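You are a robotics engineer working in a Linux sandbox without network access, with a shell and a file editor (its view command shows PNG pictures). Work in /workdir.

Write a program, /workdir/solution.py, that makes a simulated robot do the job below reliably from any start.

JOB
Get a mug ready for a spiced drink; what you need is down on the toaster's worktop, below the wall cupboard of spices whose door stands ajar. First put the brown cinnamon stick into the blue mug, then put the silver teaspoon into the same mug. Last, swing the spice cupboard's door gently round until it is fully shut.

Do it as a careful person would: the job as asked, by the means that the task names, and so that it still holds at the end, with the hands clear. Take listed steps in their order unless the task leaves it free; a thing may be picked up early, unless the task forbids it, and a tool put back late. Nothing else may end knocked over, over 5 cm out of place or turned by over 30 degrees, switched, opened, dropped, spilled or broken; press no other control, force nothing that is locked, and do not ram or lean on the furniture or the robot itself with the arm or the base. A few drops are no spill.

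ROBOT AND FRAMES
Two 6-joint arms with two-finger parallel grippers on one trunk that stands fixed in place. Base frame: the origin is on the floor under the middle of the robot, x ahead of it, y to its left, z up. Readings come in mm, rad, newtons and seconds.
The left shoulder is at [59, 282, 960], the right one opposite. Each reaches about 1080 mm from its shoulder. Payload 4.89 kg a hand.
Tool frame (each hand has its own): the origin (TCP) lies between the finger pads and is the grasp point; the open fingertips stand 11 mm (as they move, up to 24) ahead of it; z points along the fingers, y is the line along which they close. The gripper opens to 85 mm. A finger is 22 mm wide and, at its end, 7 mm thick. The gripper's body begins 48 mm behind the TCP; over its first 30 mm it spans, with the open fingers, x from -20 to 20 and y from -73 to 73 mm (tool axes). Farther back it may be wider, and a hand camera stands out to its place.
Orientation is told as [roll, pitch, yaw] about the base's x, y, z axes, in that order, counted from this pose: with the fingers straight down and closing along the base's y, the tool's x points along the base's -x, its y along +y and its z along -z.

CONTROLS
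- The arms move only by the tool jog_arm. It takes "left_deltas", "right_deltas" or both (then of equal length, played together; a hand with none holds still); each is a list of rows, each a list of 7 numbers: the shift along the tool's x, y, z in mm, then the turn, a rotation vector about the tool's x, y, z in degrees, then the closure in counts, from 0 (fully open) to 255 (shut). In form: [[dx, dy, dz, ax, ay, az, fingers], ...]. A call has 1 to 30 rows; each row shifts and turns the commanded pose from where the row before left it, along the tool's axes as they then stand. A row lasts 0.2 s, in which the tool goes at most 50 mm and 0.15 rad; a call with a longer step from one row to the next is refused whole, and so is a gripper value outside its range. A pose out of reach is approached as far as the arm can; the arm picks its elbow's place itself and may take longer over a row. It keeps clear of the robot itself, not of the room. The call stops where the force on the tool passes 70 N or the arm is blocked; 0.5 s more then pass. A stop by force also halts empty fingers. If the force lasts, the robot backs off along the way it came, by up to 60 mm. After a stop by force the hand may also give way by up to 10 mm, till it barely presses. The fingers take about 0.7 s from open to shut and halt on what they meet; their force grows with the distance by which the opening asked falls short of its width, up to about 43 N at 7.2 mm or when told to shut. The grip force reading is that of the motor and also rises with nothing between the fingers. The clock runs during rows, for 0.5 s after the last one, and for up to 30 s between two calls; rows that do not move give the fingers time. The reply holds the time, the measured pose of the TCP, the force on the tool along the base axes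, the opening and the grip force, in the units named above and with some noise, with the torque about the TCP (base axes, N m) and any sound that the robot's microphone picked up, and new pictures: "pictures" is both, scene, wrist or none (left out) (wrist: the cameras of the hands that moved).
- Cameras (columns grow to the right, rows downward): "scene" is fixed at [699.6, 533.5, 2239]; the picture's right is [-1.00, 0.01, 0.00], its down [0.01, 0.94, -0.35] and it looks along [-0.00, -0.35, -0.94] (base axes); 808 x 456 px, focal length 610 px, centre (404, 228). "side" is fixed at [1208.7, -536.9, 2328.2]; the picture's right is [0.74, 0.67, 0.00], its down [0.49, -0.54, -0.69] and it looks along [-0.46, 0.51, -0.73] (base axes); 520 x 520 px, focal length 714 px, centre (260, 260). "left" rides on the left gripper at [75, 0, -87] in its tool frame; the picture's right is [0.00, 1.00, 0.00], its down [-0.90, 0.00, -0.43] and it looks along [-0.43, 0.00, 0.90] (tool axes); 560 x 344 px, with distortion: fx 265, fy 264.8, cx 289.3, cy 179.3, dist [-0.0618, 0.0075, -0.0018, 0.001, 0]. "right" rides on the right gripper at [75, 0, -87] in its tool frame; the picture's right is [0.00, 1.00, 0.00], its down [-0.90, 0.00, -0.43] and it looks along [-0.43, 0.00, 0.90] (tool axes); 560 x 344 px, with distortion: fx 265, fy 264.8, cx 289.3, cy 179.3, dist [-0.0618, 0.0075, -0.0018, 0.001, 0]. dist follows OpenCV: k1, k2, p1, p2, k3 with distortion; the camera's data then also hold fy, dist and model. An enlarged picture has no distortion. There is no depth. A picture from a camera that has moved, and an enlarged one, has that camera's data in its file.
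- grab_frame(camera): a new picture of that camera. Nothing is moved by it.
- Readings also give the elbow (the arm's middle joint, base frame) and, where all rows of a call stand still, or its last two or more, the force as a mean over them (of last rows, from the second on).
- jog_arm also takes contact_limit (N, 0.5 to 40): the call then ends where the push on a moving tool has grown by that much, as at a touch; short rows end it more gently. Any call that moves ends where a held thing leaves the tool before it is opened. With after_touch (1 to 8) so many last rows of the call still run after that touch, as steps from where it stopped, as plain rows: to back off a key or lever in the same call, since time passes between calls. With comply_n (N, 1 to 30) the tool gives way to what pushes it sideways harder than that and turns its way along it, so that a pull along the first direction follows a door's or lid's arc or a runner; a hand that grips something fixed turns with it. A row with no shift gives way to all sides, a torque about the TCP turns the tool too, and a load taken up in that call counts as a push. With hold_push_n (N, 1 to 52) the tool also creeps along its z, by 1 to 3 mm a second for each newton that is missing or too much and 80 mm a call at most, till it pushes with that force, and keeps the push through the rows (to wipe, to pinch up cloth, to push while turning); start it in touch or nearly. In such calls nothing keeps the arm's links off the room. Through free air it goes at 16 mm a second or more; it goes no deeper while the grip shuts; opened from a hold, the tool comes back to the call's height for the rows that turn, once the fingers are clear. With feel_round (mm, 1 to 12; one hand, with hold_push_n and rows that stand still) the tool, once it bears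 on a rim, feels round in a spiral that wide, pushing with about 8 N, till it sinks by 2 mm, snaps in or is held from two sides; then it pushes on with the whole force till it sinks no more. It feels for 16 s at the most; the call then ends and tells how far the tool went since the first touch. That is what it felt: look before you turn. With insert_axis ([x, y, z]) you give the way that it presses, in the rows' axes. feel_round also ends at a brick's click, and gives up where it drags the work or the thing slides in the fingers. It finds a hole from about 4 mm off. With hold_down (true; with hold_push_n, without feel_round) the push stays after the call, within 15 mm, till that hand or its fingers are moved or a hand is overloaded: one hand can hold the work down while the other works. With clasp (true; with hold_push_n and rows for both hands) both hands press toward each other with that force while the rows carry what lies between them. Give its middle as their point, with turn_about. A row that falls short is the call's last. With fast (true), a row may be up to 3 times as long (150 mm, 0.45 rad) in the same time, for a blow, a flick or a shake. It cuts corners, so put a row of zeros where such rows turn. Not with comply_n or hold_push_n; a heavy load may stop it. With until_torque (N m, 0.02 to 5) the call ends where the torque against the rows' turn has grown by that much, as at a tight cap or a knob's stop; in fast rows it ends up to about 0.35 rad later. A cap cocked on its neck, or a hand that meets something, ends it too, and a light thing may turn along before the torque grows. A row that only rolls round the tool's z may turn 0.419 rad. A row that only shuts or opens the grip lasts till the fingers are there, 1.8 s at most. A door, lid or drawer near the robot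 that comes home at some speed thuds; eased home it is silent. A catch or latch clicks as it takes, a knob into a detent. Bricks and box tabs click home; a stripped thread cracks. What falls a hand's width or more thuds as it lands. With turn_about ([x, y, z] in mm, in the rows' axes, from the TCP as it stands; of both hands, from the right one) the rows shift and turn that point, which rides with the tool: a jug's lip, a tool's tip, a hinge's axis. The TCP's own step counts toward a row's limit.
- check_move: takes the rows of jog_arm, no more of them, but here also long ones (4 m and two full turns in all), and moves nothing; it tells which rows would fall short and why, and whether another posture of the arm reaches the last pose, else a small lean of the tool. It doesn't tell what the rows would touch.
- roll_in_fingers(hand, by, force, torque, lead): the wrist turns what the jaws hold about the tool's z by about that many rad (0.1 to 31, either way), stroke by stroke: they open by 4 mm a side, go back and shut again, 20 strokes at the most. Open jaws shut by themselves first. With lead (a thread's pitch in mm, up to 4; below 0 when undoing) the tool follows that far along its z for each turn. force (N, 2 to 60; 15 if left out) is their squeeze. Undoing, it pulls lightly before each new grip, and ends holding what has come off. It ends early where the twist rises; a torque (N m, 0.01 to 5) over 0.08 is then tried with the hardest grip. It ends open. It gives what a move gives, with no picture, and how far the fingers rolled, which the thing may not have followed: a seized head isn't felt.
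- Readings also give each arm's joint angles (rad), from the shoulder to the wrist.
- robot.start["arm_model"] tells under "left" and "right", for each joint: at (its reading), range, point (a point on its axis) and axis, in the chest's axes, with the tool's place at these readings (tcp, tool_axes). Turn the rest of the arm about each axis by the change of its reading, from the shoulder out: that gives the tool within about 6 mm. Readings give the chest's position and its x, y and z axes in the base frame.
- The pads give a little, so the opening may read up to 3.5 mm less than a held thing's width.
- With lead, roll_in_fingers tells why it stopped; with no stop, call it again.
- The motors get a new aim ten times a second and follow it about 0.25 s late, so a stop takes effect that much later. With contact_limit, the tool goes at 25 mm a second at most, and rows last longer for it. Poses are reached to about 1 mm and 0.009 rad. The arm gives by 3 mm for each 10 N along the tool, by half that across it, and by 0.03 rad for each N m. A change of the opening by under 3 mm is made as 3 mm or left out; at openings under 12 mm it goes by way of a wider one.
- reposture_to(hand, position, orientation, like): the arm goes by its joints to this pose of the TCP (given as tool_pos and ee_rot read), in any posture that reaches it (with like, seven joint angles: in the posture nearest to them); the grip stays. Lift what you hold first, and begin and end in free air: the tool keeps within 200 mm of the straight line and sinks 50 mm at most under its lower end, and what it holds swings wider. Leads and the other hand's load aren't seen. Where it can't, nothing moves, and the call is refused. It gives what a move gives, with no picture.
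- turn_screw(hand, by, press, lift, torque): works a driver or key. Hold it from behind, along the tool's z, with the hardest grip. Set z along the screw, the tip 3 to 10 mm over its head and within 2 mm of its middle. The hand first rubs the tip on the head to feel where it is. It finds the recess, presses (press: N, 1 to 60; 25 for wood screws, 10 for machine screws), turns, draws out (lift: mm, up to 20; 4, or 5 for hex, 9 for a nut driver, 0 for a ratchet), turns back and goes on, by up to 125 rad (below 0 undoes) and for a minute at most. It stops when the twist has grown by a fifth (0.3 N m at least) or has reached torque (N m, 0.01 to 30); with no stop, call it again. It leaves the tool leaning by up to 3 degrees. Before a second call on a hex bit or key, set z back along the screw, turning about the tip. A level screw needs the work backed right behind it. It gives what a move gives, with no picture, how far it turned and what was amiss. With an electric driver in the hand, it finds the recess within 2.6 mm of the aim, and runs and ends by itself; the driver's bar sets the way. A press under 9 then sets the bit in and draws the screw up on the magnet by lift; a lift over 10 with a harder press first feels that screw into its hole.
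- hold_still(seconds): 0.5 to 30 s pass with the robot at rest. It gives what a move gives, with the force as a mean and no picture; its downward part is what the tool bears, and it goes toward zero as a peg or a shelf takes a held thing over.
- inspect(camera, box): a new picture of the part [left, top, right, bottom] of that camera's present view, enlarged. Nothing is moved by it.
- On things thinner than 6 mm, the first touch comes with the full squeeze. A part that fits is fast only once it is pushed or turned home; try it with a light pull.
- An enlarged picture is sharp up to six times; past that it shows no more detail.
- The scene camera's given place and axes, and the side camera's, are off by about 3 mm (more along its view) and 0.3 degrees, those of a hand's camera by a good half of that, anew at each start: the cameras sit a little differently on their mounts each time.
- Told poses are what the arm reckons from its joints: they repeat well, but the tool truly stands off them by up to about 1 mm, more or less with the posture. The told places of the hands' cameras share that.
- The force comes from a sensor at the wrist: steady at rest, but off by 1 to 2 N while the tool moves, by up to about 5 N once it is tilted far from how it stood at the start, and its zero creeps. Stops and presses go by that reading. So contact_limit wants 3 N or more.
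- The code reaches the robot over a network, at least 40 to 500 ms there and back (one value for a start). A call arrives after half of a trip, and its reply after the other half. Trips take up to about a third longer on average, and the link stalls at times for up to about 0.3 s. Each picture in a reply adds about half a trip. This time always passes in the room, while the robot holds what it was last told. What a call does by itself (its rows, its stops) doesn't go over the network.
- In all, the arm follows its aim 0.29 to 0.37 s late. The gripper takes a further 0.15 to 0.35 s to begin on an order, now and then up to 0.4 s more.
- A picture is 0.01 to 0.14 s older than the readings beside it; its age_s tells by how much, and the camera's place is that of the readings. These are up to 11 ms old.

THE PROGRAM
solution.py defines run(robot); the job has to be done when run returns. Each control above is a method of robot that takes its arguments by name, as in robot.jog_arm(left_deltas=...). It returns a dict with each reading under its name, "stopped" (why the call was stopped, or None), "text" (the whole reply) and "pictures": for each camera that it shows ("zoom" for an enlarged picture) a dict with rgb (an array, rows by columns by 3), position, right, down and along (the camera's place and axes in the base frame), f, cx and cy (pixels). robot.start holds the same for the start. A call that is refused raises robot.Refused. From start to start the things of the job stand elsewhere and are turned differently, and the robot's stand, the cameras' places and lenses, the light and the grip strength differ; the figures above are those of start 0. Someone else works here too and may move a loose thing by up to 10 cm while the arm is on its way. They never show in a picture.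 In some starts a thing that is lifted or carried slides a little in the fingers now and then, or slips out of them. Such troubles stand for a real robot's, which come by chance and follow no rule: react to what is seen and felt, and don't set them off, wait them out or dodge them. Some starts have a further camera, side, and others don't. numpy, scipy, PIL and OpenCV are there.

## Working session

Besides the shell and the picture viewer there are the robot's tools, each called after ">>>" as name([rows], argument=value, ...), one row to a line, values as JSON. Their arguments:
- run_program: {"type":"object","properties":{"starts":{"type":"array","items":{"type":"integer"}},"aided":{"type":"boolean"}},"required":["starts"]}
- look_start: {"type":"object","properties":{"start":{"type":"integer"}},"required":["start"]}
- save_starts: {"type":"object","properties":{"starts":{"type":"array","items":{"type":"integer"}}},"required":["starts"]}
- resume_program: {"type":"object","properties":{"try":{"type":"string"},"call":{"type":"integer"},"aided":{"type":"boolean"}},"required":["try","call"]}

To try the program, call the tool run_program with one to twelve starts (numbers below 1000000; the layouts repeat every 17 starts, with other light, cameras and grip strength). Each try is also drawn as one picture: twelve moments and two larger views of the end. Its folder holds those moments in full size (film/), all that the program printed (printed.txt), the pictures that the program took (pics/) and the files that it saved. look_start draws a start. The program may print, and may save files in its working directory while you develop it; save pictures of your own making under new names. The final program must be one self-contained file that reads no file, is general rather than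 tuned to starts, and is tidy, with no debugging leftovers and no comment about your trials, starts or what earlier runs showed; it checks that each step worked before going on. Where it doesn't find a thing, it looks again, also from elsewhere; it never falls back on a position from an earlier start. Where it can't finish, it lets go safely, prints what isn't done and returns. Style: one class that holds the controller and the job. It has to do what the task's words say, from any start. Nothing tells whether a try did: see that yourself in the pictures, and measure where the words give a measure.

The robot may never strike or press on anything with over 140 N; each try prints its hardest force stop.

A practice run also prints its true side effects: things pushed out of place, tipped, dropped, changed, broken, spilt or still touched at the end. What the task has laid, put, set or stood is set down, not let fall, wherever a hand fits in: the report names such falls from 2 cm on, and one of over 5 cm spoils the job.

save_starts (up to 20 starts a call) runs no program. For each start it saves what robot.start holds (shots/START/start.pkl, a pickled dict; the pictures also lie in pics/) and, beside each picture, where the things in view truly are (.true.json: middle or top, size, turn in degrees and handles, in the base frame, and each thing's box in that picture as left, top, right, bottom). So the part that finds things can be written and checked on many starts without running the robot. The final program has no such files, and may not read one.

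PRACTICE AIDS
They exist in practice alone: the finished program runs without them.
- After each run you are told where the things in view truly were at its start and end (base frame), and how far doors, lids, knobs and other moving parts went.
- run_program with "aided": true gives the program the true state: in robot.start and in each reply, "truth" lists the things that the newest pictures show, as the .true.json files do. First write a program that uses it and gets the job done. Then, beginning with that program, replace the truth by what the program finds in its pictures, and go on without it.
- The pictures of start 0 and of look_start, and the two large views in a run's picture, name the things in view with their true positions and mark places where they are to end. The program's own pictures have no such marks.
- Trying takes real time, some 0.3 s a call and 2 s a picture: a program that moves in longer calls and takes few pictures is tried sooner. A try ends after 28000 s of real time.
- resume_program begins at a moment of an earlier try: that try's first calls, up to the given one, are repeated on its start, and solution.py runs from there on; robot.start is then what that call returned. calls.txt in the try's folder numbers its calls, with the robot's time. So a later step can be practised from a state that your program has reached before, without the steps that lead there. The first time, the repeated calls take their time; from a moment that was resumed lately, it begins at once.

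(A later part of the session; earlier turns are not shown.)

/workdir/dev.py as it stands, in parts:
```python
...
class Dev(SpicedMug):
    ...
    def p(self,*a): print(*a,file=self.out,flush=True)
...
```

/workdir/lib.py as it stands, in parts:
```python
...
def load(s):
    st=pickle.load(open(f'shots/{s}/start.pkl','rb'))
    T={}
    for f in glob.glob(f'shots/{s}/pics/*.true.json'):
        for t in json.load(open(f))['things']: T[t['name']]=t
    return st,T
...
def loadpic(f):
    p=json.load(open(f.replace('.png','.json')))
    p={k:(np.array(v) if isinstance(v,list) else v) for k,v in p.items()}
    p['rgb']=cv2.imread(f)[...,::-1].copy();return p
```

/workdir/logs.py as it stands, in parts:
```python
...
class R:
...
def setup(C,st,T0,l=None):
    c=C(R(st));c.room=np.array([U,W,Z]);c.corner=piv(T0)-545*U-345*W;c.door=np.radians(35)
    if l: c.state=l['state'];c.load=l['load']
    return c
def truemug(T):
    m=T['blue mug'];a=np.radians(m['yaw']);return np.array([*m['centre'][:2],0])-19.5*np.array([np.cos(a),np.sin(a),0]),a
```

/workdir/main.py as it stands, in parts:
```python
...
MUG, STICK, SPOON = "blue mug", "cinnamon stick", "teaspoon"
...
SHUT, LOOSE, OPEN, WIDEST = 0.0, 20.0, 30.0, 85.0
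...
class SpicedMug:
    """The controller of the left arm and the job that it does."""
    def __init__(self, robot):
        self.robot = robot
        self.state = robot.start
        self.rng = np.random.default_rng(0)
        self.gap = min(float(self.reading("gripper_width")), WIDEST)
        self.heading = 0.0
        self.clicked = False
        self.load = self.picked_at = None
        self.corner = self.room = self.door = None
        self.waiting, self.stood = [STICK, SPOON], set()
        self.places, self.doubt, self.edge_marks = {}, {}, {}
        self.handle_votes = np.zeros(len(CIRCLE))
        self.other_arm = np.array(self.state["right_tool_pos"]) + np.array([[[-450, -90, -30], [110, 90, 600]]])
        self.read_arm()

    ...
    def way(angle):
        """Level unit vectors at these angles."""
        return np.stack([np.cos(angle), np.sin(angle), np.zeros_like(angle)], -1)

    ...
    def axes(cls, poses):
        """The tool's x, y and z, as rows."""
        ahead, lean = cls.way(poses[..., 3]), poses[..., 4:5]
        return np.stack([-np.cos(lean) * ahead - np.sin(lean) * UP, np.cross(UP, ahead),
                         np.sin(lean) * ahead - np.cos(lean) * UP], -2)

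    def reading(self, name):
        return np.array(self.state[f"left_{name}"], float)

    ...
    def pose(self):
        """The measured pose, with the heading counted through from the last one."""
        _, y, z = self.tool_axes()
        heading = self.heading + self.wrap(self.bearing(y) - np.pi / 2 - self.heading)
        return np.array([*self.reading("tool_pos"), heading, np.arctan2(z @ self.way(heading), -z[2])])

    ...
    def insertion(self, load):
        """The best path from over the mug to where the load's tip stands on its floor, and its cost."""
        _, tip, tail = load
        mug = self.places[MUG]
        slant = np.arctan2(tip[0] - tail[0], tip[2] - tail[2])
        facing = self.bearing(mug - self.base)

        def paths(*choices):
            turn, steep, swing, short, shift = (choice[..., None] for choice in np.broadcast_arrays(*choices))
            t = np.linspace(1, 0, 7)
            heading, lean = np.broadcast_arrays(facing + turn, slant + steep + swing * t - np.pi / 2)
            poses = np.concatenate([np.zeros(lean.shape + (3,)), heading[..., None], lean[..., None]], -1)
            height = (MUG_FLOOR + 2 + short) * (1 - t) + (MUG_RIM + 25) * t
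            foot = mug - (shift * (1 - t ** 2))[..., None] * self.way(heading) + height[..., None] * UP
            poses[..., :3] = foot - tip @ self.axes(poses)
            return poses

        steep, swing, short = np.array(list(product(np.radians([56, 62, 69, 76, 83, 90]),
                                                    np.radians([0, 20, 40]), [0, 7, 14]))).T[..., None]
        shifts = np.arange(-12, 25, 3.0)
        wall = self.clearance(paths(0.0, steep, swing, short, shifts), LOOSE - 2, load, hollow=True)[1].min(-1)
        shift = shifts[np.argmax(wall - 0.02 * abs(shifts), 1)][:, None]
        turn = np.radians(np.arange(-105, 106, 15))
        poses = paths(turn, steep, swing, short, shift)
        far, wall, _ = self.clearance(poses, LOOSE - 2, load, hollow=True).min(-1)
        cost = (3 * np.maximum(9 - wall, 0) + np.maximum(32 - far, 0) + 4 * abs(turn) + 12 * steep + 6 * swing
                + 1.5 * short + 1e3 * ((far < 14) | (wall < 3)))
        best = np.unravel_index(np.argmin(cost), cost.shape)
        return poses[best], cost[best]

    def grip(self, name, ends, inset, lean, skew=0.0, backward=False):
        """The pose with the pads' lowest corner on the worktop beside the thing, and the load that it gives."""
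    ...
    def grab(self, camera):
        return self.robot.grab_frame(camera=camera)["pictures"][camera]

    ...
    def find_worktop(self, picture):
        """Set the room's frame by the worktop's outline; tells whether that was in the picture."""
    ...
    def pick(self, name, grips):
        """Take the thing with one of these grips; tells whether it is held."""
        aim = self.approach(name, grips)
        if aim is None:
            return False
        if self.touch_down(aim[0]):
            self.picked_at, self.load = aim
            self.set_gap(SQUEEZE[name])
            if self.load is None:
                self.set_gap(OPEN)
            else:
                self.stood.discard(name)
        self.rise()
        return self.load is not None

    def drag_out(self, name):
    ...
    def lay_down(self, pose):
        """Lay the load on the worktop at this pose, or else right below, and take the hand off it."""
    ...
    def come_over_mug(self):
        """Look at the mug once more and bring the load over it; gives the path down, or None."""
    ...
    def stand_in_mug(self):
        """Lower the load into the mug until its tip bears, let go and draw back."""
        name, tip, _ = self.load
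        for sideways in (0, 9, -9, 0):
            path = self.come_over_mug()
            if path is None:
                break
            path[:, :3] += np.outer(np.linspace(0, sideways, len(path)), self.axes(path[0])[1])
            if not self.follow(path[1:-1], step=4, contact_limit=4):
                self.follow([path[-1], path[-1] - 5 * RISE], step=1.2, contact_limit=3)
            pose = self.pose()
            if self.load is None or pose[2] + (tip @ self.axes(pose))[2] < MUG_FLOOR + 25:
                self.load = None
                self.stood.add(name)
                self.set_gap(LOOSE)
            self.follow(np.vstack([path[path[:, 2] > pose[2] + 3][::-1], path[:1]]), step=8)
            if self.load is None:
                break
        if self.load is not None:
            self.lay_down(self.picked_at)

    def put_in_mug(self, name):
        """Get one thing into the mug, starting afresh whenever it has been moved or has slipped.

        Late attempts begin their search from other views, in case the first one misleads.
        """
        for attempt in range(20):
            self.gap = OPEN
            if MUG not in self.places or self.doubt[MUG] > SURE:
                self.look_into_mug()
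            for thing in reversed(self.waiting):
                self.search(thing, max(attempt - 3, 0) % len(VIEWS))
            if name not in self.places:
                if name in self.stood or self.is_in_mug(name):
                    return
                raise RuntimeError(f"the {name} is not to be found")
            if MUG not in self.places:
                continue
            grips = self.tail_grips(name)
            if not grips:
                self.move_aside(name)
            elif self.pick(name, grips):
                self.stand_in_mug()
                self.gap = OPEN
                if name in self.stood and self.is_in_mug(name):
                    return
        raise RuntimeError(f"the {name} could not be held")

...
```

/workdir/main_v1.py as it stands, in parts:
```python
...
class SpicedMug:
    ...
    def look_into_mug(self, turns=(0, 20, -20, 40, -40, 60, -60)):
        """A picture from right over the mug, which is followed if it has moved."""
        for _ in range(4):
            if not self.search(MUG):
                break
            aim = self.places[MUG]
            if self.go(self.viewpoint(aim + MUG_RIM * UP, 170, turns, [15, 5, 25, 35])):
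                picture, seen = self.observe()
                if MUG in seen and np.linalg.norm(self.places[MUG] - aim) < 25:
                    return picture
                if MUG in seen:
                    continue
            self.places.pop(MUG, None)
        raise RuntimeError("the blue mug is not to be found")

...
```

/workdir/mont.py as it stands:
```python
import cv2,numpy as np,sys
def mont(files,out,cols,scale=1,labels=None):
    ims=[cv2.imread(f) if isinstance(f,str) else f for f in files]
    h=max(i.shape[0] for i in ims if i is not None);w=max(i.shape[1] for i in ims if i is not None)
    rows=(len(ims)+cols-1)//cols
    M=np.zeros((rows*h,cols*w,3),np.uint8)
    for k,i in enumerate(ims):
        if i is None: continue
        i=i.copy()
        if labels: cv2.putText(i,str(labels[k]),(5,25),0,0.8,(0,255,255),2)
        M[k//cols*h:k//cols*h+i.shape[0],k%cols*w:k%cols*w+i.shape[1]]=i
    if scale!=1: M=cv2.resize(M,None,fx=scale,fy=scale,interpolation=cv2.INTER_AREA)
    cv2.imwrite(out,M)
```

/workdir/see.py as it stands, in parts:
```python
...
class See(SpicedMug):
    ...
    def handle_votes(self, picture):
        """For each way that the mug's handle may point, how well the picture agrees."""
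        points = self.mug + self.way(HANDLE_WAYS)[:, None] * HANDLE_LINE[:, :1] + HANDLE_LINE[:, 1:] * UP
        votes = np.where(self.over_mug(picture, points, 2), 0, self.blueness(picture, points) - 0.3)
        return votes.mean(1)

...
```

```bash
cd /workdir && cp main.py solution.py && cut -c1-210 runs/030_start5012/dev.txt; cut -c1-100 runs/030_start5012/calls.txt | head -5
```

```text
  OBS1 find_room  | blue 0.78 v1.0 SEEN e3.4 | cinn 0.90 v1.0 SEEN e1.2,0.0,-0 | teas 0.59 v0.7 SEEN e0.9,-0.0,0
DOOR 2 34.6 best 34.6 356 rival -84
t6 go_close 12 [ 643.  234. 1084.] [-18.  35.] w 29.6 0.1   
  OBS2 look_into_mug  | blue 1.03 v1.0 SEEN e3.9 | cinn 0.99 v1.0 SEEN e1.9,-0.3,1 | teas 0.17 v0.2  
t12 go_close 13 [ 825.  151. 1000.] [-19.  25.] w 29.6 0.0   
  OBS3 search  | blue 0.11 v0.6   | cinn 0.23 v0.0   | teas 0.67 v0.8 SEEN e-2.9,0.6,1
PICK cinnamon stick cost 59 [-150.  -42.] room 25
t18 approach 18 [770. 338. 968.] [-93.  11.] w 29.6 0.0   
t23 approach 18 [700. 404. 975.] [-150.  -42.] w 29.6 0.0   
  OBS4 approach  | blue 0.07 v0.5   | cinn 0.96 v1.0 SEEN e-0.1,0.8,0 | teas 0.23 v1.0  
t25 approach 1 [703. 404. 975.] [-151.  -42.] w 29.6 0.0   
t27 touch_down 7 [703. 404. 941.] [-151.  -42.] w 29.6 0.0   
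t30 touch_down 14 [703. 404. 935.] [-151.  -42.] w 29.6 0.1 row 13 (left hand): the force on the tool changed by as much as   
t33 pick 4 [703. 404. 936.] [-151.  -42.] w 10.4 19.9   HELD d [ 1. -1. -1.] tilt 1
t36 pick 9 [702. 404. 974.] [-151.  -42.] w 10.4 19.6   HELD d [ 1. -1. -1.] tilt -0
PICKED True
   CHANGED cinnamon stick [735.0, 423.0, 953.0] -150.0 -> [688.0, 480.0, 915.0] -132.0 90
t39 go_close 19 [676. 468. 998.] [-112.  -12.] w 7.2 0.1 row 11 (left hand): the held thing left the tool; the commanded   
t45 go_close 24 [ 602.  248. 1116.] [-17.  35.] w 7.2 0.1   
  OBS5 look_into_mug  | blue 0.96 v1.0 SEEN e4.0 | cinn 0.37 v0.4  e3.0,-0.6,0 | teas 0.19 v0.2  
t50 search 10 [ 596.  294. 1083.] [12. 35.] w 30.4 0.1   
  OBS6 search  | blue 0.98 v1.0 SEEN e4.1 | cinn 0.84 v1.0 SEEN e0.6,-0.4,0 | teas 0.16 v0.1  
PICK cinnamon stick cost 35 [-132.  -50.] room 36
t56 approach 19 [634. 415. 972.] [-64.  -1.] w 30.4 0.0   
t61 approach 19 [660. 449. 974.] [-131.  -50.] w 30.4 0.1   
  OBS7 approach  | blue 0.08 v0.9   | cinn 0.85 v1.0 SEEN e-1.0,1.1,0 | teas 0.26 v1.0  
t64 approach 1 [662. 450. 974.] [-132.  -50.] w 30.4 0.1   
t66 touch_down 8 [662. 450. 939.] [-132.  -50.] w 30.4 0.1   
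t70 touch_down 13 [662. 450. 933.] [-132.  -50.] w 30.4 0.0 row 13 (left hand): the force on the tool changed by as much as   
t72 pick 4 [662. 450. 934.] [-132.  -50.] w 8.8 6.3   HELD d [ 2.  0. -2.] tilt 90
t74 pick 9 [662. 450. 973.] [-132.  -50.] w 8.8 5.7   HELD d [ 1. -0. -2.] tilt 90
PICKED True
t80 go_close 19 [ 671.  463. 1021.] [-72.   5.] w 8.8 6.7   HELD d [ 0.  0. -2.] tilt 35
t84 go_close 19 [ 603.  248. 1116.] [-18.  35.] w 8.8 5.9   HELD d [ 0.  1. -2.] tilt 5
  OBS8 look_into_mug  | blue 0.91 v0.9 SEEN e4.0 | teas 0.17 v0.2  
t88 come_over_mug 7 [ 655.  232. 1106.] [-17.  39.] w 8.8 6.3   HELD d [ 0.  1. -2.] tilt 1
t94 stand_in_mug 23 [ 674.  225. 1017.] [-17.  22.] w 8.8 6.6   HELD d [ 0.  0. -2.] tilt 18
t99 stand_in_mug 21 [679. 224. 997.] [-17.  19.] w 8.8 6.3 row 21 (left hand): the force on the tool changed by as much as   HELD d [ 1. -0. -2.] tilt 21
   CHANGED cinnamon stick [682.0, 223.0, 953.0] -18.0 -> [688.0, 222.0, 952.0] -16.0 90
t101 stand_in_mug 4 [679. 224. 997.] [-17.  19.] w 20.4 0.0   
t105 stand_in_mug 14 [ 655.  232. 1106.] [-18.  39.] w 20.4 0.1   
t107 go_close 6 [ 643.  234. 1084.] [-18.  35.] w 30.4 0.0   
  OBS9 look_into_mug  | blue 1.04 v1.0 SEEN e4.4 | cinn 0.24 v0.0   | teas 0.17 v0.2  
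INMUG cinnamon stick True [688.0, 222.0, 952.0]
PICK teaspoon cost 2 [-23.   0.] room 31
t115 approach 17 [834. 150. 974.] [-23.  -0.] w 30.4 0.1   
  OBS10 approach  | blue 0.08 v0.6   | teas 0.68 v0.8 SEEN e-1.1,0.7,0
t117 approach 1 [837. 147. 975.] [-24.   0.] w 30.4 0.0   
t119 touch_down 8 [837. 148. 939.] [-24.   0.] w 30.4 0.1   
t123 touch_down 13 [836. 149. 934.] [-24.  -1.] w 30.4 0.0 row 13 (left hand): the force on the tool changed by as much as   
t125 pick 4 [836. 148. 934.] [-24.  -1.] w 12.0 42.2   HELD d [-2.  0. -0.] tilt 0
t128 pick 9 [836. 148. 973.] [-24.  -1.] w 12.0 41.5   HELD d [-2.  0. -1.] tilt 0
PICKED True
t133 lay_down 20 [845. 221. 975.] [-113.    0.] w 12.0 42.0   HELD d [-2.  0.  0.] tilt -0
t136 touch_down 8 [846. 221. 940.] [-114.   -0.] w 12.0 41.9   HELD d [-1. -0.  0.] tilt -0
t139 touch_down 14 [846. 220. 934.] [-114.   -0.] w 12.0 41.9 row 13 (left hand): the force on the tool changed by as much as   HELD d [-2. -0. -0.] tilt -0
t141 lay_down 4 [846. 220. 934.] [-114.   -0.] w 29.6 0.0   
t144 lay_down 9 [846. 220. 974.] [-114.   -0.] w 30.0 0.0   
t151 search 30 [ 596.  295. 1082.] [12. 35.] w 29.6 0.0   
  OBS11 search  | blue 0.99 v1.0 SEEN e3.9 | teas 0.21 v0.1  
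t155 search 9 [ 549.  359. 1056.] [-7. 15.] w 29.6 0.0   
  OBS12 search  | blue 0.36 v0.4  e40.7 | teas 0.17 v0.0  
t161 search 16 [ 750.  169. 1019.] [-20.  25.] w 29.6 0.2   
  OBS13 search  | blue 0.46 v0.5  e3.2 | teas 0.75 v1.0 SEEN e-0.5,-3.2,-1
PICK teaspoon cost 23 [-115.  -20.] room 46
t169 approach 23 [818. 168. 977.] [-116.  -20.] w 29.6 0.1   
  OBS14 approach  | blue 0.07 v0.6   | teas 0.67 v1.0 SEEN e-0.0,1.6,-0
t171 approach 1 [823. 167. 976.] [-115.  -20.] w 30.0 0.0   
t173 touch_down 7 [823. 167. 942.] [-114.  -20.] w 29.6 0.0   
t177 touch_down 14 [823. 166. 936.] [-114.  -20.] w 30.0 0.0 row 14 (left hand): the force on the tool changed by as much as   
t179 pick 4 [823. 165. 936.] [-115.  -20.] w 12.0 41.6   HELD d [ 1. -1.  0.] tilt 1
t182 pick 9 [823. 166. 976.] [-115.  -20.] w 12.0 41.7   HELD d [ 1. -1. -0.] tilt 1
PICKED True
t190 go_close 30 [ 603.  246. 1118.] [-18.  35.] w 12.0 41.9   HELD d [1. 0. 0.] tilt -1
  OBS15 look_into_mug  | blue 0.84 v0.8 SEEN e4.4
t194 come_over_mug 11 [ 691.  220. 1145.] [-18.  49.] w 12.0 42.4   HELD d [ 1.  0. -0.] tilt -1
t200 stand_in_mug 24 [ 675.  225. 1053.] [-18.  49.] w 12.0 41.9   HELD d [1. 0. 0.] tilt -1
t204 stand_in_mug 19 [ 674.  225. 1035.] [-17.  49.] w 12.0 42.3 row 19 (left hand): the force on the tool changed by as much as   HELD d [0. 0. 0.] tilt -0
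   CHANGED teaspoon [679.0, 224.0, 980.0] -17.0 -> [687.0, 222.0, 973.0] -14.0 55
t206 stand_in_mug 4 [ 674.  225. 1035.] [-17.  49.] w 19.6 0.1   
t210 stand_in_mug 14 [ 691.  220. 1145.] [-17.  49.] w 19.6 0.0   
t213 go_close 8 [ 602.  248. 1116.] [-18.  35.] w 29.6 0.1   
  OBS16 look_into_mug  | blue 0.94 v1.0 SEEN e4.0 | teas 0.37 v0.3  e246.6,-2.9,8
INMUG teaspoon True [687.0, 222.0, 973.0]
DOOR 2 35.1 best 35.1 369 rival -84
t220 shut_door 18 [ 662.  240. 1384.] [58. 55.] w 0.0 33.6   
   DOORMOVED 29.3
t225 shut_door 23 [ 676.  326. 1384.] [54. 55.] w 0.0 33.8   
   DOORMOVED 16.6
t231 shut_door 23 [ 705.  411. 1384.] [43. 55.] w 0.0 33.9   
   DOORMOVED -0.0
t236 shut_door 23 [ 751.  487. 1384.] [34. 55.] w 0.0 34.3  click 
t241 shut_door 19 [ 770.  509. 1383.] [32. 55.] w 0.0 34.1   
t243 shut_door 19 [ 771.  509. 1385.] [32. 55.] w 0.0 34.1 row 5 (left hand): the force on the tool changed by as much as w  
t246 shut_door 13 [ 684.  424. 1384.] [30. 55.] w 0.0 33.6   
DOOR 2 None best 85.5 -35 rival -52
1 0.2 s grab_frame
2 0.7 s grab_frame
3 2.1 s grab_frame
4 2.5 s grab_frame
5 6.5 s jog_arm
```

```bash
cd /workdir && cat logs.py | head -40; ls shots | head -30; grep -n "resume" *.py | head
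```

```text
from lib import *
import os
def items(tags=None,runs=None):
    runs=runs or sorted(glob.glob('runs/009_start*'))
    for r in runs:
        if not os.path.exists(r+'/log.pkl'): continue
        s=int(r.split('start')[1]);st,T0=load(s%17)
        for k,l in enumerate(pickle.load(open(r+'/log.pkl','rb'))):
            if (tags is None or l['tag'] in tags): yield s,k,st,T0,l
class R:
    def __init__(s,st): s.start=st
def setup(C,st,T0,l=None):
    c=C(R(st));c.room=np.array([U,W,Z]);c.corner=piv(T0)-545*U-345*W;c.door=np.radians(35)
    if l: c.state=l['state'];c.load=l['load']
    return c
def truemug(T):
    m=T['blue mug'];a=np.radians(m['yaw']);return np.array([*m['centre'][:2],0])-19.5*np.array([np.cos(a),np.sin(a),0]),a
0
1
10
11
12
13
14
15
16
17
1709
1712
18
19
2
20
2000
2001
2002
2003
2004
2005
2006
2007
2008
2009
2010
2011
2012
2013
```

```bash
cd /workdir && cat lib.py | head -30; python - <<'E'
from logs import *
from main import *
st,T=load(5012%17)
c=SpicedMug(R(st));c.find_worktop(loadpic('runs/029_start5012/pics/001_left.png'))
for n in (2,6,9,13): 
    pass
print(repr(c.corner),repr(c.room));print({k:getattr(c,k) for k in 'base upper_side fore_side wrist_side upper fore link tool'.split()})
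E
```

```text
import pickle,json,glob,numpy as np,cv2
from mont import mont
def load(s):
    st=pickle.load(open(f'shots/{s}/start.pkl','rb'))
    T={}
    for f in glob.glob(f'shots/{s}/pics/*.true.json'):
        for t in json.load(open(f))['things']: T[t['name']]=t
    return st,T
def proj(p,P):
    d=np.asarray(P,float)-p['position']
    z=d@np.array(p['along']);x=d@np.array(p['right'])/z;y=d@np.array(p['down'])/z
    ok=z>1
    if 'dist' in p:
        k1,k2,p1,p2,k3=p['dist'];r2=x*x+y*y;g=1+k1*r2+k2*r2*r2+k3*r2**3
        x,y=x*g+2*p1*x*y+p2*(r2+2*x*x),y*g+p1*(r2+2*y*y)+2*p2*x*y
    return np.stack([np.where(ok,p['f']*x+p['cx'],-1e4),np.where(ok,p.get('fy',p['f'])*y+p['cy'],-1e4)],-1)
def ray(p,uv):
    uv=np.asarray(uv,float)
    xd=(uv[...,0]-p['cx'])/p['f'];yd=(uv[...,1]-p['cy'])/p.get('fy',p['f']);x,y=xd,yd
    if 'dist' in p:
        k1,k2,p1,p2,k3=p['dist']
        for _ in range(10):
            r2=x*x+y*y;g=1+k1*r2+k2*r2*r2+k3*r2**3
            x,y=(xd-2*p1*x*y-p2*(r2+2*x*x))/g,(yd-p1*(r2+2*y*y)-2*p2*x*y)/g
    return x[...,None]*np.array(p['right'])+y[...,None]*np.array(p['down'])+np.array(p['along'])
def hit(p,uv,z):
    r=ray(p,uv);return p['position']+r*((z-p['position'][2])/r[...,2])[...,None]
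U=np.array([1,-1,0])/2**.5;W=np.array([1,1,0])/2**.5;Z=np.array([0,0,1.])
def piv(T): return np.array(T['spice cupboard door']['pivot'])
def rect(p,o,z,a=(-700,200),b=(-550,400),res=1):
array([446.13332632, 380.80147213,   0.        ]) array([[ 0.70754283, -0.70667046,  0.        ],
       [ 0.70667046,  0.70754283,  0.        ],
       [ 0.        ,  0.        ,  1.        ]])
{'base': array([ 60.1, 420. , 960. ]), 'upper_side': np.float64(-138.01044), 'fore_side': np.float64(-7.047080000000012), 'wrist_side': np.float64(-134.03325), 'upper': np.float64(425.0458640277567), 'fore': np.float64(391.9517565370532), 'link': np.float64(100.01337060983948), 'tool': np.float64(241.99010000000004)}
```

```bash
cd /workdir && cat > res.py <<'E'

class Res(Dev):
    def read_arm(self):
        self.base=np.array([60.1,420.,960.]);self.upper_side=-138.01;self.fore_side=-7.047;self.wrist_side=-134.03;self.upper=425.05;self.fore=391.95;self.link=100.01;self.tool=241.99
    def jog(self,rows,**o):
        s=super().jog(rows,**o)
        self.p('      F',self.reading('contact_force'),self.reading('moment'),s, {n:(self.T[n]['centre'],self.T[n]['yaw'],self.T[n]['tilt']) for n in (STICK,SPOON) if n in self.fresh})
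        if self.load: self.p('      tip',(self.pose()[:3]+self.load[1]@self.axes(self.pose())).round())
        if o and s:
            for cam in ('left','side'):
                if cam=='left': self.grab(cam)
            self.robot.inspect(camera='side',box=[150,250,400,500]) if False else None
        return s
def run(robot):
    d=Res(robot);d.corner=np.array([446.13,380.8,0]);d.room=np.array([[.70754,-.70667,0],[.70667,.70754,0],[0,0,1]]);d.door=np.radians(35)
    d.gap=0.;d.waiting=[SPOON];d.stood={STICK};d.places[MUG]=np.array([673.,225,0]);d.doubt[MUG]=220
    ends=np.array([780,165,0])+np.outer([-67.5,67.5],d.way(np.radians(-22)))
    d.picked_at,d.load=d.grip(SPOON,ends,16,0.0)
    d.p('load',d.load); d.p(d.insertion(d.load))
    d.stand_in_mug()
    d.out.close()
E
cat main.py dev.py res.py > solution.py
```

```text
(no output)
```

>>> resume_program(try="029_start5012", call=38, aided=true)

```text
start 5012: the program ran to its end; ended at 181 s after 28 calls; force stops 0; side effects: none; picture: runs/031_start5012/film.png
truly, at the start (base frame, mm): cinnamon stick middle [737.0, 420.0, 914.0], turned -158.0 degrees; tea mug top [676.0, 225.0, 916.0], turned 156.0 degrees; teaspoon middle [844.0, 144.0, 913.0], turned -24.0 degrees; spice cupboard door middle [820.0, 295.0, 1673.0], turned to 35.0 degrees (shut 0.0, open 100.0); blue mug middle [659.0, 232.0, 956.0], turned 156.0 degrees; cooker front right burner knob middle [400.0, 424.0, 818.0], turned to 0.0 degrees (shut 0.0, open 170.0)
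truly, at the end (base frame, mm): cinnamon stick middle [676.0, 224.0, 940.0], turned -11.0 degrees; tea mug top [676.0, 225.0, 916.0], turned 156.0 degrees; teaspoon middle [691.0, 223.0, 982.0], turned -14.0 degrees; spice cupboard door middle [820.0, 295.0, 1673.0], turned to 35.0 degrees (shut 0.0, open 100.0); blue mug middle [659.0, 232.0, 956.0], turned 156.0 degrees; dishwasher start button middle [743.0, 108.0, 771.0], slid to -0.0 (shut 0.0, open 2.0); toaster lever middle [947.0, 474.0, 1036.0], slid to -0.0 (shut 0.0, open 76.0); dishwasher program dial middle [557.0, 282.0, 777.0], turned to 0.0 degrees (shut 0.0, open 240.0); toaster middle [925.0, 496.0, 1005.0], turned 45.0 degrees; ginger jar middle [997.0, 430.0, 1365.0], turned -32.0 degrees; oregano jar middle [916.0, 515.0, 1365.0], turned -33.0 degrees
truly, parts that move: spice cupboard door turns from 0 (shut) to 100 (open) degrees: 35 at the start, 35 to 35 on the way, 35 at the end; cooker front right burner knob turns from 0 (shut) to 170 (open) degrees: 0 at the start, 0 to 0 on the way, 0 at the end; dishwasher program dial turns from 0 (shut) to 240 (open) degrees: 0 at the start, 0 to 0 on the way, 0 at the end; dishwasher start button slides from 0 (shut) to 2 (open) mm: -0 at the start, -0 to -0 on the way, -0 at the end; toaster lever slides from 0 (shut) to 76 (open) mm: -0 at the start, -0 to -0 on the way, -0 at the end; cooker back right burner knob turns from 0 (shut) to 170 (open) degrees: -0 at the start, -0 to -0 on the way, -0 at the end
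```

```bash
cd /workdir && cp main.py solution.py && cut -c1-330 runs/031_start5012/dev.txt
```

```text
load ('teaspoon', array([119. ,   0. ,  21.5]), array([-16. ,   0. ,  21.5]))
(array([[ 6.94511301e+02,  2.18155974e+02,  1.14580098e+03,
        -3.08032577e-01,  1.20427718e+00],
       [ 6.89270175e+02,  2.19823488e+02,  1.12763432e+03,
        -3.08032577e-01,  1.20427718e+00],
       [ 6.84981982e+02,  2.21187818e+02,  1.10946765e+03,
        -3.08032577e-01,  1.20427718e+00],
       [ 6.81646720e+02,  2.22248963e+02,  1.09130098e+03,
        -3.08032577e-01,  1.20427718e+00],
       [ 6.79264390e+02,  2.23006924e+02,  1.07313432e+03,
        -3.08032577e-01,  1.20427718e+00],
       [ 6.77834992e+02,  2.23461701e+02,  1.05496765e+03,
        -3.08032577e-01,  1.20427718e+00],
       [ 6.77358526e+02,  2.23613293e+02,  1.03680098e+03,
        -3.08032577e-01,  1.20427718e+00]]), np.float64(14.451326206513048))
t107 jog 10 [ 623.  241. 1100.] [-18.  35.] w 12.0 41.7   HELD d [1. 1. 6.] tilt 5
      F [-0.7  0.3 -1.5] [-0.07 -0.15 -0.01] None {'cinnamon stick': ([677.0, 225.0, 941.0], -10.0, 34), 'teaspoon': ([597.0, 250.0, 1048.0], -18.0, 40)}
      tip [ 542.  267. 1014.]
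  OBS0 look_into_mug  | blue 0.86 v0.8 SEEN e4.3
t112 jog 11 [ 695.  219. 1146.] [-17.  69.] w 12.0 42.2   HELD d [ 1. -0.  7.] tilt 5
      F [-2.   0.4 -2.1] [-0.09 -0.31 -0.01] None {'cinnamon stick': ([677.0, 225.0, 941.0], -10.0, 34), 'teaspoon': ([702.0, 217.0, 1087.0], -18.0, 74)}
      tip [ 673.  226. 1027.]
t117 jog 24 [ 678.  223. 1065.] [-18.  69.] w 12.0 42.0 row 24 (left hand): the force on the tool changed by as much as   HELD d [ 1. -0.  5.] tilt 4
      F [-2.3  0.6 -2.2] [-0.1  -0.35 -0.01] stopped in row 24 (left hand): the force on the tool changed by as much as was asked; the commanded pose now lies on the row's line, as far along as the tool got {'cinnamon stick': ([676.0, 224.0, 940.0], -11.0, 34), 'teaspoon': ([684.0, 221.0, 1007.0], -17.0, 73)}
      tip [657. 230. 947.]
t120 jog 11 [ 695.  218. 1146.] [-17.  69.] w 12.0 41.4   HELD d [1. 0. 5.] tilt 4
      F [-2.   0.7 -2.4] [-0.13 -0.36 -0.04] None {'cinnamon stick': ([676.0, 224.0, 940.0], -11.0, 34), 'teaspoon': ([701.0, 217.0, 1087.0], -18.0, 73)}
      tip [ 674.  225. 1027.]
t124 jog 11 [ 622.  242. 1100.] [-18.  35.] w 12.0 42.0   HELD d [2. 1. 5.] tilt 4
      F [-0.4  0.5 -1. ] [-0.1  -0.09 -0.05] None {'cinnamon stick': ([676.0, 224.0, 940.0], -11.0, 34), 'teaspoon': ([595.0, 251.0, 1048.0], -17.0, 39)}
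      tip [ 540.  268. 1015.]
  OBS2 look_into_mug  | blue 0.84 v0.8 SEEN e4.4
t129 jog 12 [ 694.  219. 1146.] [-18.  69.] w 12.0 42.0   HELD d [1. 1. 5.] tilt 4
      F [-1.6  1.  -2.2] [-0.14 -0.29 -0.11] None {'cinnamon stick': ([676.0, 224.0, 940.0], -11.0, 34), 'teaspoon': ([700.0, 218.0, 1087.0], -18.0, 73)}
      tip [ 673.  226. 1027.]
t134 jog 24 [ 680.  230. 1064.] [-18.  69.] w 12.0 41.6 row 24 (left hand): the force on the tool changed by as much as   HELD d [1. 1. 4.] tilt 3
      F [-2.1  0.4 -2.1] [-0.11 -0.29  0.  ] stopped in row 24 (left hand): the force on the tool changed by as much as was asked; the commanded pose now lies on the row's line, as far along as the tool got {'cinnamon stick': ([676.0, 225.0, 940.0], -11.0, 34), 'teaspoon': ([686.0, 229.0, 1006.0], -18.0, 72)}
      tip [659. 237. 945.]
t138 jog 11 [ 694.  218. 1146.] [-17.  69.] w 12.0 42.1   HELD d [1. 0. 4.] tilt 3
      F [-2.1  0.4 -2.3] [-0.13 -0.35 -0.03] None {'cinnamon stick': ([676.0, 224.0, 940.0], -11.0, 34), 'teaspoon': ([699.0, 217.0, 1088.0], -17.0, 72)}
      tip [ 673.  225. 1027.]
t141 jog 11 [ 622.  242. 1100.] [-18.  35.] w 12.0 42.0   HELD d [1. 1. 4.] tilt 3
      F [-0.2  0.4 -0.7] [-0.06 -0.08 -0.03] None {'cinnamon stick': ([676.0, 224.0, 940.0], -11.0, 34), 'teaspoon': ([596.0, 251.0, 1049.0], -18.0, 38)}
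      tip [ 541.  267. 1014.]
  OBS4 look_into_mug  | blue 0.84 v0.8 SEEN e3.9
t145 jog 11 [ 695.  219. 1146.] [-18.  69.] w 12.0 41.7   HELD d [1. 0. 7.] tilt 5
      F [-1.8  0.9 -2. ] [-0.12 -0.27 -0.09] None {'cinnamon stick': ([676.0, 224.0, 940.0], -11.0, 34), 'teaspoon': ([702.0, 217.0, 1087.0], -18.0, 74)}
      tip [ 673.  226. 1027.]
t151 jog 24 [ 677.  217. 1067.] [-17.  69.] w 12.0 41.8 row 23 (left hand): the force on the tool changed by as much as   HELD d [1. 0. 6.] tilt 4
      F [-1.9  0.2 -2.4] [-0.09 -0.36 -0.01] stopped in row 23 (left hand): the force on the tool changed by as much as was asked; the commanded pose now lies on the row's line, as far along as the tool got {'cinnamon stick': ([676.0, 225.0, 940.0], -10.0, 33), 'teaspoon': ([683.0, 215.0, 1008.0], -18.0, 73)}
      tip [655. 224. 948.]
t154 jog 11 [ 694.  219. 1146.] [-17.  69.] w 12.0 41.7   HELD d [1. 1. 6.] tilt 4
      F [-2.1  0.1 -2.1] [-0.07 -0.3   0.02] None {'cinnamon stick': ([676.0, 224.0, 940.0], -11.0, 34), 'teaspoon': ([701.0, 218.0, 1087.0], -18.0, 73)}
      tip [ 673.  226. 1027.]
t158 jog 12 [ 623.  242. 1099.] [-18.  35.] w 12.0 41.6   HELD d [2. 1. 5.] tilt 5
      F [ 0.   0.4 -0.8] [-0.07 -0.05 -0.03] None {'cinnamon stick': ([676.0, 224.0, 940.0], -11.0, 34), 'teaspoon': ([597.0, 251.0, 1047.0], -18.0, 40)}
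      tip [ 543.  268. 1013.]
  OBS6 look_into_mug  | blue 0.87 v0.8 SEEN e4.2
t162 jog 11 [ 694.  219. 1146.] [-18.  69.] w 12.0 42.4   HELD d [1. 1. 6.] tilt 5
      F [-1.8  0.6 -1.9] [-0.09 -0.27 -0.03] None {'cinnamon stick': ([676.0, 224.0, 940.0], -11.0, 34), 'teaspoon': ([701.0, 217.0, 1087.0], -17.0, 74)}
      tip [ 673.  225. 1027.]
t168 jog 24 [ 679.  224. 1065.] [-18.  69.] w 12.0 41.6 row 24 (left hand): the force on the tool changed by as much as   HELD d [1. 1. 5.] tilt 3
      F [-1.9  0.6 -2.2] [-0.11 -0.33 -0.04] stopped in row 24 (left hand): the force on the tool changed by as much as was asked; the commanded pose now lies on the row's line, as far along as the tool got {'cinnamon stick': ([676.0, 225.0, 940.0], -10.0, 34), 'teaspoon': ([685.0, 223.0, 1006.0], -18.0, 72)}
      tip [657. 231. 946.]
t171 jog 11 [ 694.  218. 1146.] [-18.  69.] w 12.0 41.6   HELD d [1. 1. 5.] tilt 4
      F [-2.2  0.5 -2.4] [-0.13 -0.38 -0.03] None {'cinnamon stick': ([676.0, 224.0, 941.0], -10.0, 34), 'teaspoon': ([700.0, 217.0, 1088.0], -17.0, 73)}
      tip [ 673.  225. 1028.]
  NO PLAN [ 8.2775e+02  1.4571e+02  9.7450e+02 -3.8000e-01  0.0000e+00] [[75.0, 33.0], [25.0, -6.0], [117.0, 38.0]]
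  NO PLAN [ 8.2775e+02  1.4571e+02  1.0945e+03 -3.8000e-01  0.0000e+00] [[75.0, -50.0], [25.0, 69.0], [117.0, 158.0]]
t176 jog 21 [ 695.  219. 1073.] [-18.  69.] w 12.0 42.1 row 17 (left hand): the force on the tool changed by as much as   HELD d [1. 1. 2.] tilt 1
      F [-1.8  0.5 -2.3] [-0.1  -0.31 -0.04] stopped in row 17 (left hand): the force on the tool changed by as much as was asked; the commanded pose now lies on the row's line, as far along as the tool got {'cinnamon stick': ([676.0, 224.0, 940.0], -11.0, 33), 'teaspoon': ([698.0, 218.0, 1015.0], -17.0, 70)}
      tip [673. 225. 954.]
   CHANGED teaspoon [698.0, 218.0, 1015.0] -17.0 -> [691.0, 223.0, 982.0] -14.0 50
t178 jog 4 [ 694.  219. 1073.] [-18.  69.] w 30.0 0.1   
      F [-1.8  0.3 -2. ] [-0.09 -0.31 -0.02] None {'cinnamon stick': ([676.0, 224.0, 940.0], -11.0, 34), 'teaspoon': ([691.0, 223.0, 982.0], -14.0, 50)}
t181 jog 9 [ 695.  218. 1113.] [-18.  69.] w 30.0 0.1   
      F [-1.6  0.3 -1.9] [-0.09 -0.29 -0.02] None {'cinnamon stick': ([676.0, 224.0, 940.0], -11.0, 34), 'teaspoon': ([691.0, 223.0, 982.0], -14.0, 50)}
```

```bash
cd /workdir && python - <<'E'
s=open('main.py').read()
def rep(a,b):
    global s
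    assert s.count(a)==1,a
    s=s.replace(a,b)
rep('''        self.waiting, self.stood = [STICK, SPOON], set()
''','''        self.waiting, self.stood, self.blocked = [STICK, SPOON], set(), []
''')
rep('''        """The best path from over the mug to where the load's tip stands on its floor, and its cost."""
''','''        """The best path from over the mug to where the load's tip stands on its floor, and its cost.

        Headings at which the way down was blocked are shunned: a quarter turn takes the tip past what lies inside.
        """
''')
rep('''        cost = (3 * np.maximum(9 - wall, 0) + np.maximum(32 - far, 0) + 4 * abs(turn) + 12 * steep + 6 * swing
                + 1.5 * short + 1e3 * ((far < 14) | (wall < 3)))
''','''        shunned = np.pi / 2 - abs(np.subtract.outer(self.blocked, facing + turn)).min(0, initial=np.pi / 2)
        cost = (3 * np.maximum(9 - wall, 0) + np.maximum(32 - far, 0) + 4 * abs(turn) + 12 * steep + 6 * swing
                + 1.5 * short + 30 * shunned + 1e3 * ((far < 14) | (wall < 3)))
''')
rep('''        for sideways in (0, 9, -9, 0):
            path = self.come_over_mug()
            if path is None:
                break
            path[:, :3] += np.outer(np.linspace(0, sideways, len(path)), self.axes(path[0])[1])
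''','''        for _ in range(4):
            path = self.come_over_mug()
            if path is None:
                break
''')
rep('''            if self.load is None:
                break
        if self.load is not None:
            self.lay_down(self.picked_at)

    def put_in_mug''','''            if self.load is None:
                break
            self.blocked.append(path[0, 3])
        if self.load is not None:
            self.lay_down(self.picked_at)

    def put_in_mug''')
rep('''        for attempt in range(20):
            self.gap = OPEN
''','''        self.blocked = []
        for attempt in range(20):
            self.gap = OPEN
''')
open('main.py','w').write(s)
E
cat > t40.py <<'E'
from logs import *
from main import *
for s in range(17):
    st,T=load(s);c=setup(SpicedMug,st,T);m,a=truemug(T);c.places[MUG]=m;c.handle_votes[int(round(np.degrees(a)%360/4))%90]=1
    out=[]
    for lean in (-20,0):
        ld=c.grip(SPOON,np.array([[0,0,0],[135.,0,0]]),16,np.radians(lean))[1];c.blocked=[];o=[]
        for k in range(4):
            p,cost=c.insertion(ld);tip=p[-1,:3]+ld[1]@c.axes(p[-1])
            o.append('%4.0f/%2.0f(%3.0f)'%(np.degrees(p[0,3]),np.linalg.norm((tip-m)[:2]),cost));c.blocked.append(p[0,3])
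        out.append(' '.join(o))
    print(s,' | '.join(out))
E
python t40.py; cat main.py dev.py res.py > solution.py
```

```text
0   -6/18( 14)  -96/18( 21)   84/12( 25)   39/18( 41) |   -6/18( 14)  -96/24( 35)   54/24( 38)   24/18( 48)
1   -9/18( 14)  -99/24( 25)   66/12( 31)  -54/18( 41) |   -9/18( 14)   51/24( 38)  -84/24( 43)  -39/18( 48)
2   -6/18( 14)  -66/18( 34)   54/ 3( 38)  -36/18( 48) |   -6/18( 14)   39/18( 41)  -36/18( 48)  -21/18( 55)
3    2/18( 14)  -43/18( 41)   47/18( 43)  -13/18( 55) |    2/18( 14)   47/18( 41)  -28/18( 48)  -13/18( 55)
4   30/18( 17)  -60/12( 21)   90/12( 41) -105/12( 47) |   45/18( 18)  -75/18( 26)   60/24( 62)   45/18( 65)
5   -3/18( 14)  -93/18( 21)   87/12( 25)   42/18( 41) |   12/18( 15)  -78/24( 29)  -33/24( 44)   57/24( 46)
6    3/18( 14)  -57/18( 34)   63/ 3( 41)  -27/18( 48) |    3/18( 14)   48/18( 41)  -27/18( 51)  -12/18( 55)
7    1/18( 14)  -74/18( 28)   61/ 3( 40)  -29/18( 48) |    1/18( 14)   46/18( 41)  -29/18( 51)  -14/18( 55)
8    7/18( 14)  -53/24( 40)   52/18( 43)  -23/18( 48) |    7/18( 14)   52/18( 41)  -23/18( 51)   -8/18( 55)
9  -25/18( 15)   50/12( 28)  -70/18( 42)    5/18( 49) |  -10/18( 14)   50/24( 38)  -40/18( 48)   20/18( 48)
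10   -6/18( 14)  -96/24( 25)   69/12( 31)  -51/18( 41) |   -6/18( 14)   54/24( 38)  -96/24( 39)   24/18( 48)
11   10/ 3( 19)   55/18( 43)  -50/18( 46)  -20/ 3( 52) |   55/18( 18)  -20/18( 35)   25/18( 53)   40/18( 59)
12  -36/18( 17)   54/12( 20)    9/18( 41)  -81/18( 43) |   -6/18( 14)   54/24( 38)  -81/24( 42)  -36/18( 48)
13    2/18( 14)  -58/24( 38)   47/18( 43)  -28/18( 48) |    2/18( 14)   47/18( 41)  -28/18( 48)  -13/18( 55)
14   -3/18( 15)   87/12( 23) -108/ 3( 24)   42/18( 42) |  -18/18( 14) -108/18( 29)   87/24( 32)   27/18( 41)
15    0/18( 14)   60/ 3( 38)  -45/18( 41)   30/18( 50) |    0/18( 14)   45/18( 41)  -30/18( 48)  -15/18( 55)
16   -0/18( 14)   60/ 3( 38)  -45/12( 43)   30/18( 50) |   -0/18( 14)   45/18( 41)  -30/18( 48)  -15/18( 55)
```

>>> resume_program(try="029_start5012", call=38, aided=true)

```text
start 5012: the program ran to its end; ended at 125 s after 8 calls; force stops 0; side effects: none; picture: runs/032_start5012/film.png
truly, at the start (base frame, mm): cinnamon stick middle [737.0, 420.0, 914.0], turned -158.0 degrees; tea mug top [676.0, 225.0, 916.0], turned 156.0 degrees; teaspoon middle [844.0, 144.0, 913.0], turned -24.0 degrees; spice cupboard door middle [820.0, 295.0, 1673.0], turned to 35.0 degrees (shut 0.0, open 100.0); blue mug middle [659.0, 232.0, 956.0], turned 156.0 degrees; cooker front right burner knob middle [400.0, 424.0, 818.0], turned to 0.0 degrees (shut 0.0, open 170.0)
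truly, at the end (base frame, mm): cinnamon stick middle [676.0, 224.0, 941.0], turned -11.0 degrees; tea mug top [676.0, 225.0, 916.0], turned 156.0 degrees; teaspoon middle [689.0, 219.0, 982.0], turned -19.0 degrees; spice cupboard door middle [820.0, 295.0, 1673.0], turned to 35.0 degrees (shut 0.0, open 100.0); blue mug middle [659.0, 232.0, 956.0], turned 156.0 degrees; toaster lever middle [947.0, 474.0, 1036.0], slid to -0.0 (shut 0.0, open 76.0); toaster middle [925.0, 496.0, 1005.0], turned 45.0 degrees; dishwasher start button middle [743.0, 108.0, 771.0], slid to -0.0 (shut 0.0, open 2.0); dishwasher program dial middle [557.0, 282.0, 777.0], turned to 0.0 degrees (shut 0.0, open 240.0); ginger jar middle [997.0, 430.0, 1365.0], turned -32.0 degrees; oregano jar middle [916.0, 515.0, 1365.0], turned -33.0 degrees; cinnamon jar middle [968.0, 483.0, 1365.0], turned -45.0 degrees; cumin jar middle [877.0, 553.0, 1365.0], turned -45.0 degrees
truly, parts that move: spice cupboard door turns from 0 (shut) to 100 (open) degrees: 35 at the start, 35 to 35 on the way, 35 at the end; cooker front right burner knob turns from 0 (shut) to 170 (open) degrees: 0 at the start, 0 to 0 on the way, 0 at the end; dishwasher program dial turns from 0 (shut) to 240 (open) degrees: 0 at the start, 0 to 0 on the way, 0 at the end; dishwasher start button slides from 0 (shut) to 2 (open) mm: -0 at the start, -0 to -0 on the way, -0 at the end; toaster lever slides from 0 (shut) to 76 (open) mm: -0 at the start, -0 to -0 on the way, -0 at the end; cooker back right burner knob turns from 0 (shut) to 170 (open) degrees: -0 at the start, -0 to -0 on the way, -0 at the end
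```

```bash
cd /workdir && cp main_v5.py solution.py && cut -c1-330 runs/032_start5012/dev.txt | tail -n +15
```

```text
        -3.08032577e-01,  1.20427718e+00]]), np.float64(14.451326206513048))
t108 jog 10 [ 622.  241. 1100.] [-18.  35.] w 12.0 41.7   HELD d [ 1.  0. -1.] tilt -1
      F [-0.2  0.6 -1.3] [-0.08 -0.13 -0.07] None {'cinnamon stick': ([677.0, 225.0, 941.0], -10.0, 34), 'teaspoon': ([593.0, 250.0, 1053.0], -17.0, 34)}
      tip [ 541.  266. 1014.]
  OBS0 look_into_mug  | blue 0.86 v0.8 SEEN e4.1
t112 jog 11 [ 695.  219. 1145.] [-18.  69.] w 12.0 42.2   HELD d [ 1.  0. -0.] tilt -1
      F [-2.   0.4 -2.2] [-0.09 -0.33  0.  ] None {'cinnamon stick': ([677.0, 225.0, 941.0], -10.0, 34), 'teaspoon': ([696.0, 219.0, 1089.0], -18.0, 68)}
      tip [ 673.  226. 1027.]
t117 jog 24 [ 679.  224. 1055.] [-17.  69.] w 12.0 42.0   HELD d [ 1.  0. -0.] tilt -1
      F [-2.  -0.1 -1.5] [-0.04 -0.23  0.06] None {'cinnamon stick': ([677.0, 225.0, 941.0], -10.0, 34), 'teaspoon': ([680.0, 224.0, 999.0], -18.0, 68)}
      tip [658. 230. 936.]
t119 jog 20 [ 678.  224. 1053.] [-18.  69.] w 12.0 41.7 row 4 (left hand): the force on the tool changed by as much as w  HELD d [ 1.  1. -0.] tilt -1
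      F [-2.   0.3 -1.4] [-0.07 -0.26 -0.01] stopped in row 4 (left hand): the force on the tool changed by as much as was asked; the commanded pose now lies on the row's line, as far along as the tool got {'cinnamon stick': ([676.0, 225.0, 940.0], -10.0, 34), 'teaspoon': ([679.0, 224.0, 997.0], -17.0, 68)}
      tip [657. 231. 934.]
   CHANGED teaspoon [679.0, 224.0, 997.0] -17.0 -> [689.0, 219.0, 982.0] -19.0 50
t121 jog 4 [ 678.  224. 1053.] [-17.  69.] w 19.6 0.1   
      F [-1.4  0.5 -1.7] [-0.08 -0.27 -0.06] None {'cinnamon stick': ([676.0, 224.0, 941.0], -11.0, 34), 'teaspoon': ([689.0, 219.0, 982.0], -19.0, 50)}
t124 jog 12 [ 695.  219. 1146.] [-18.  69.] w 20.0 0.1   
      F [-1.7  0.2 -2.5] [-0.11 -0.35 -0.01] None {'cinnamon stick': ([676.0, 224.0, 941.0], -11.0, 34), 'teaspoon': ([689.0, 219.0, 982.0], -19.0, 50)}
```

```bash
cd /workdir && sed -i 's/    d.stand_in_mug()/    d.blocked=[-0.31];d.handle_votes[39]=5\n    d.stand_in_mug();d.gap=OPEN;d.p(d.is_in_mug(SPOON))/' res.py && cat main.py dev.py res.py > solution.py
```

```text
(no output)
```

>>> resume_program(try="029_start5012", call=38, aided=true)

```text
start 5012: the program ran to its end; ended at 137 s after 10 calls; force stops 0; side effects: none; picture: runs/033_start5012/film.png
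truly, at the start (base frame, mm): cinnamon stick middle [737.0, 420.0, 914.0], turned -158.0 degrees; tea mug top [676.0, 225.0, 916.0], turned 156.0 degrees; teaspoon middle [844.0, 144.0, 913.0], turned -24.0 degrees; spice cupboard door middle [820.0, 295.0, 1673.0], turned to 35.0 degrees (shut 0.0, open 100.0); blue mug middle [659.0, 232.0, 956.0], turned 156.0 degrees; cooker front right burner knob middle [400.0, 424.0, 818.0], turned to 0.0 degrees (shut 0.0, open 170.0)
truly, at the end (base frame, mm): cinnamon stick middle [674.0, 219.0, 943.0], turned -19.0 degrees; tea mug top [676.0, 224.0, 916.0], turned 155.0 degrees; teaspoon middle [676.0, 213.0, 973.0], turned -92.0 degrees; spice cupboard door middle [820.0, 295.0, 1673.0], turned to 35.0 degrees (shut 0.0, open 100.0); blue mug middle [659.0, 232.0, 956.0], turned 155.0 degrees; dishwasher program dial middle [557.0, 282.0, 777.0], turned to 0.0 degrees (shut 0.0, open 240.0); dishwasher start button middle [743.0, 108.0, 771.0], slid to -0.0 (shut 0.0, open 2.0); cooker front right burner knob middle [400.0, 424.0, 818.0], turned to 0.0 degrees (shut 0.0, open 170.0); toaster lever middle [947.0, 474.0, 1036.0], slid to -0.0 (shut 0.0, open 76.0); toaster middle [925.0, 496.0, 1005.0], turned 45.0 degrees
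truly, parts that move: spice cupboard door turns from 0 (shut) to 100 (open) degrees: 35 at the start, 35 to 35 on the way, 35 at the end; cooker front right burner knob turns from 0 (shut) to 170 (open) degrees: 0 at the start, 0 to 0 on the way, 0 at the end; dishwasher program dial turns from 0 (shut) to 240 (open) degrees: 0 at the start, 0 to 0 on the way, 0 at the end; dishwasher start button slides from 0 (shut) to 2 (open) mm: -0 at the start, -0 to -0 on the way, -0 at the end; toaster lever slides from 0 (shut) to 76 (open) mm: -0 at the start, -0 to -0 on the way, -0 at the end; cooker back right burner knob turns from 0 (shut) to 170 (open) degrees: -0 at the start, -0 to -0 on the way, -0 at the end
```

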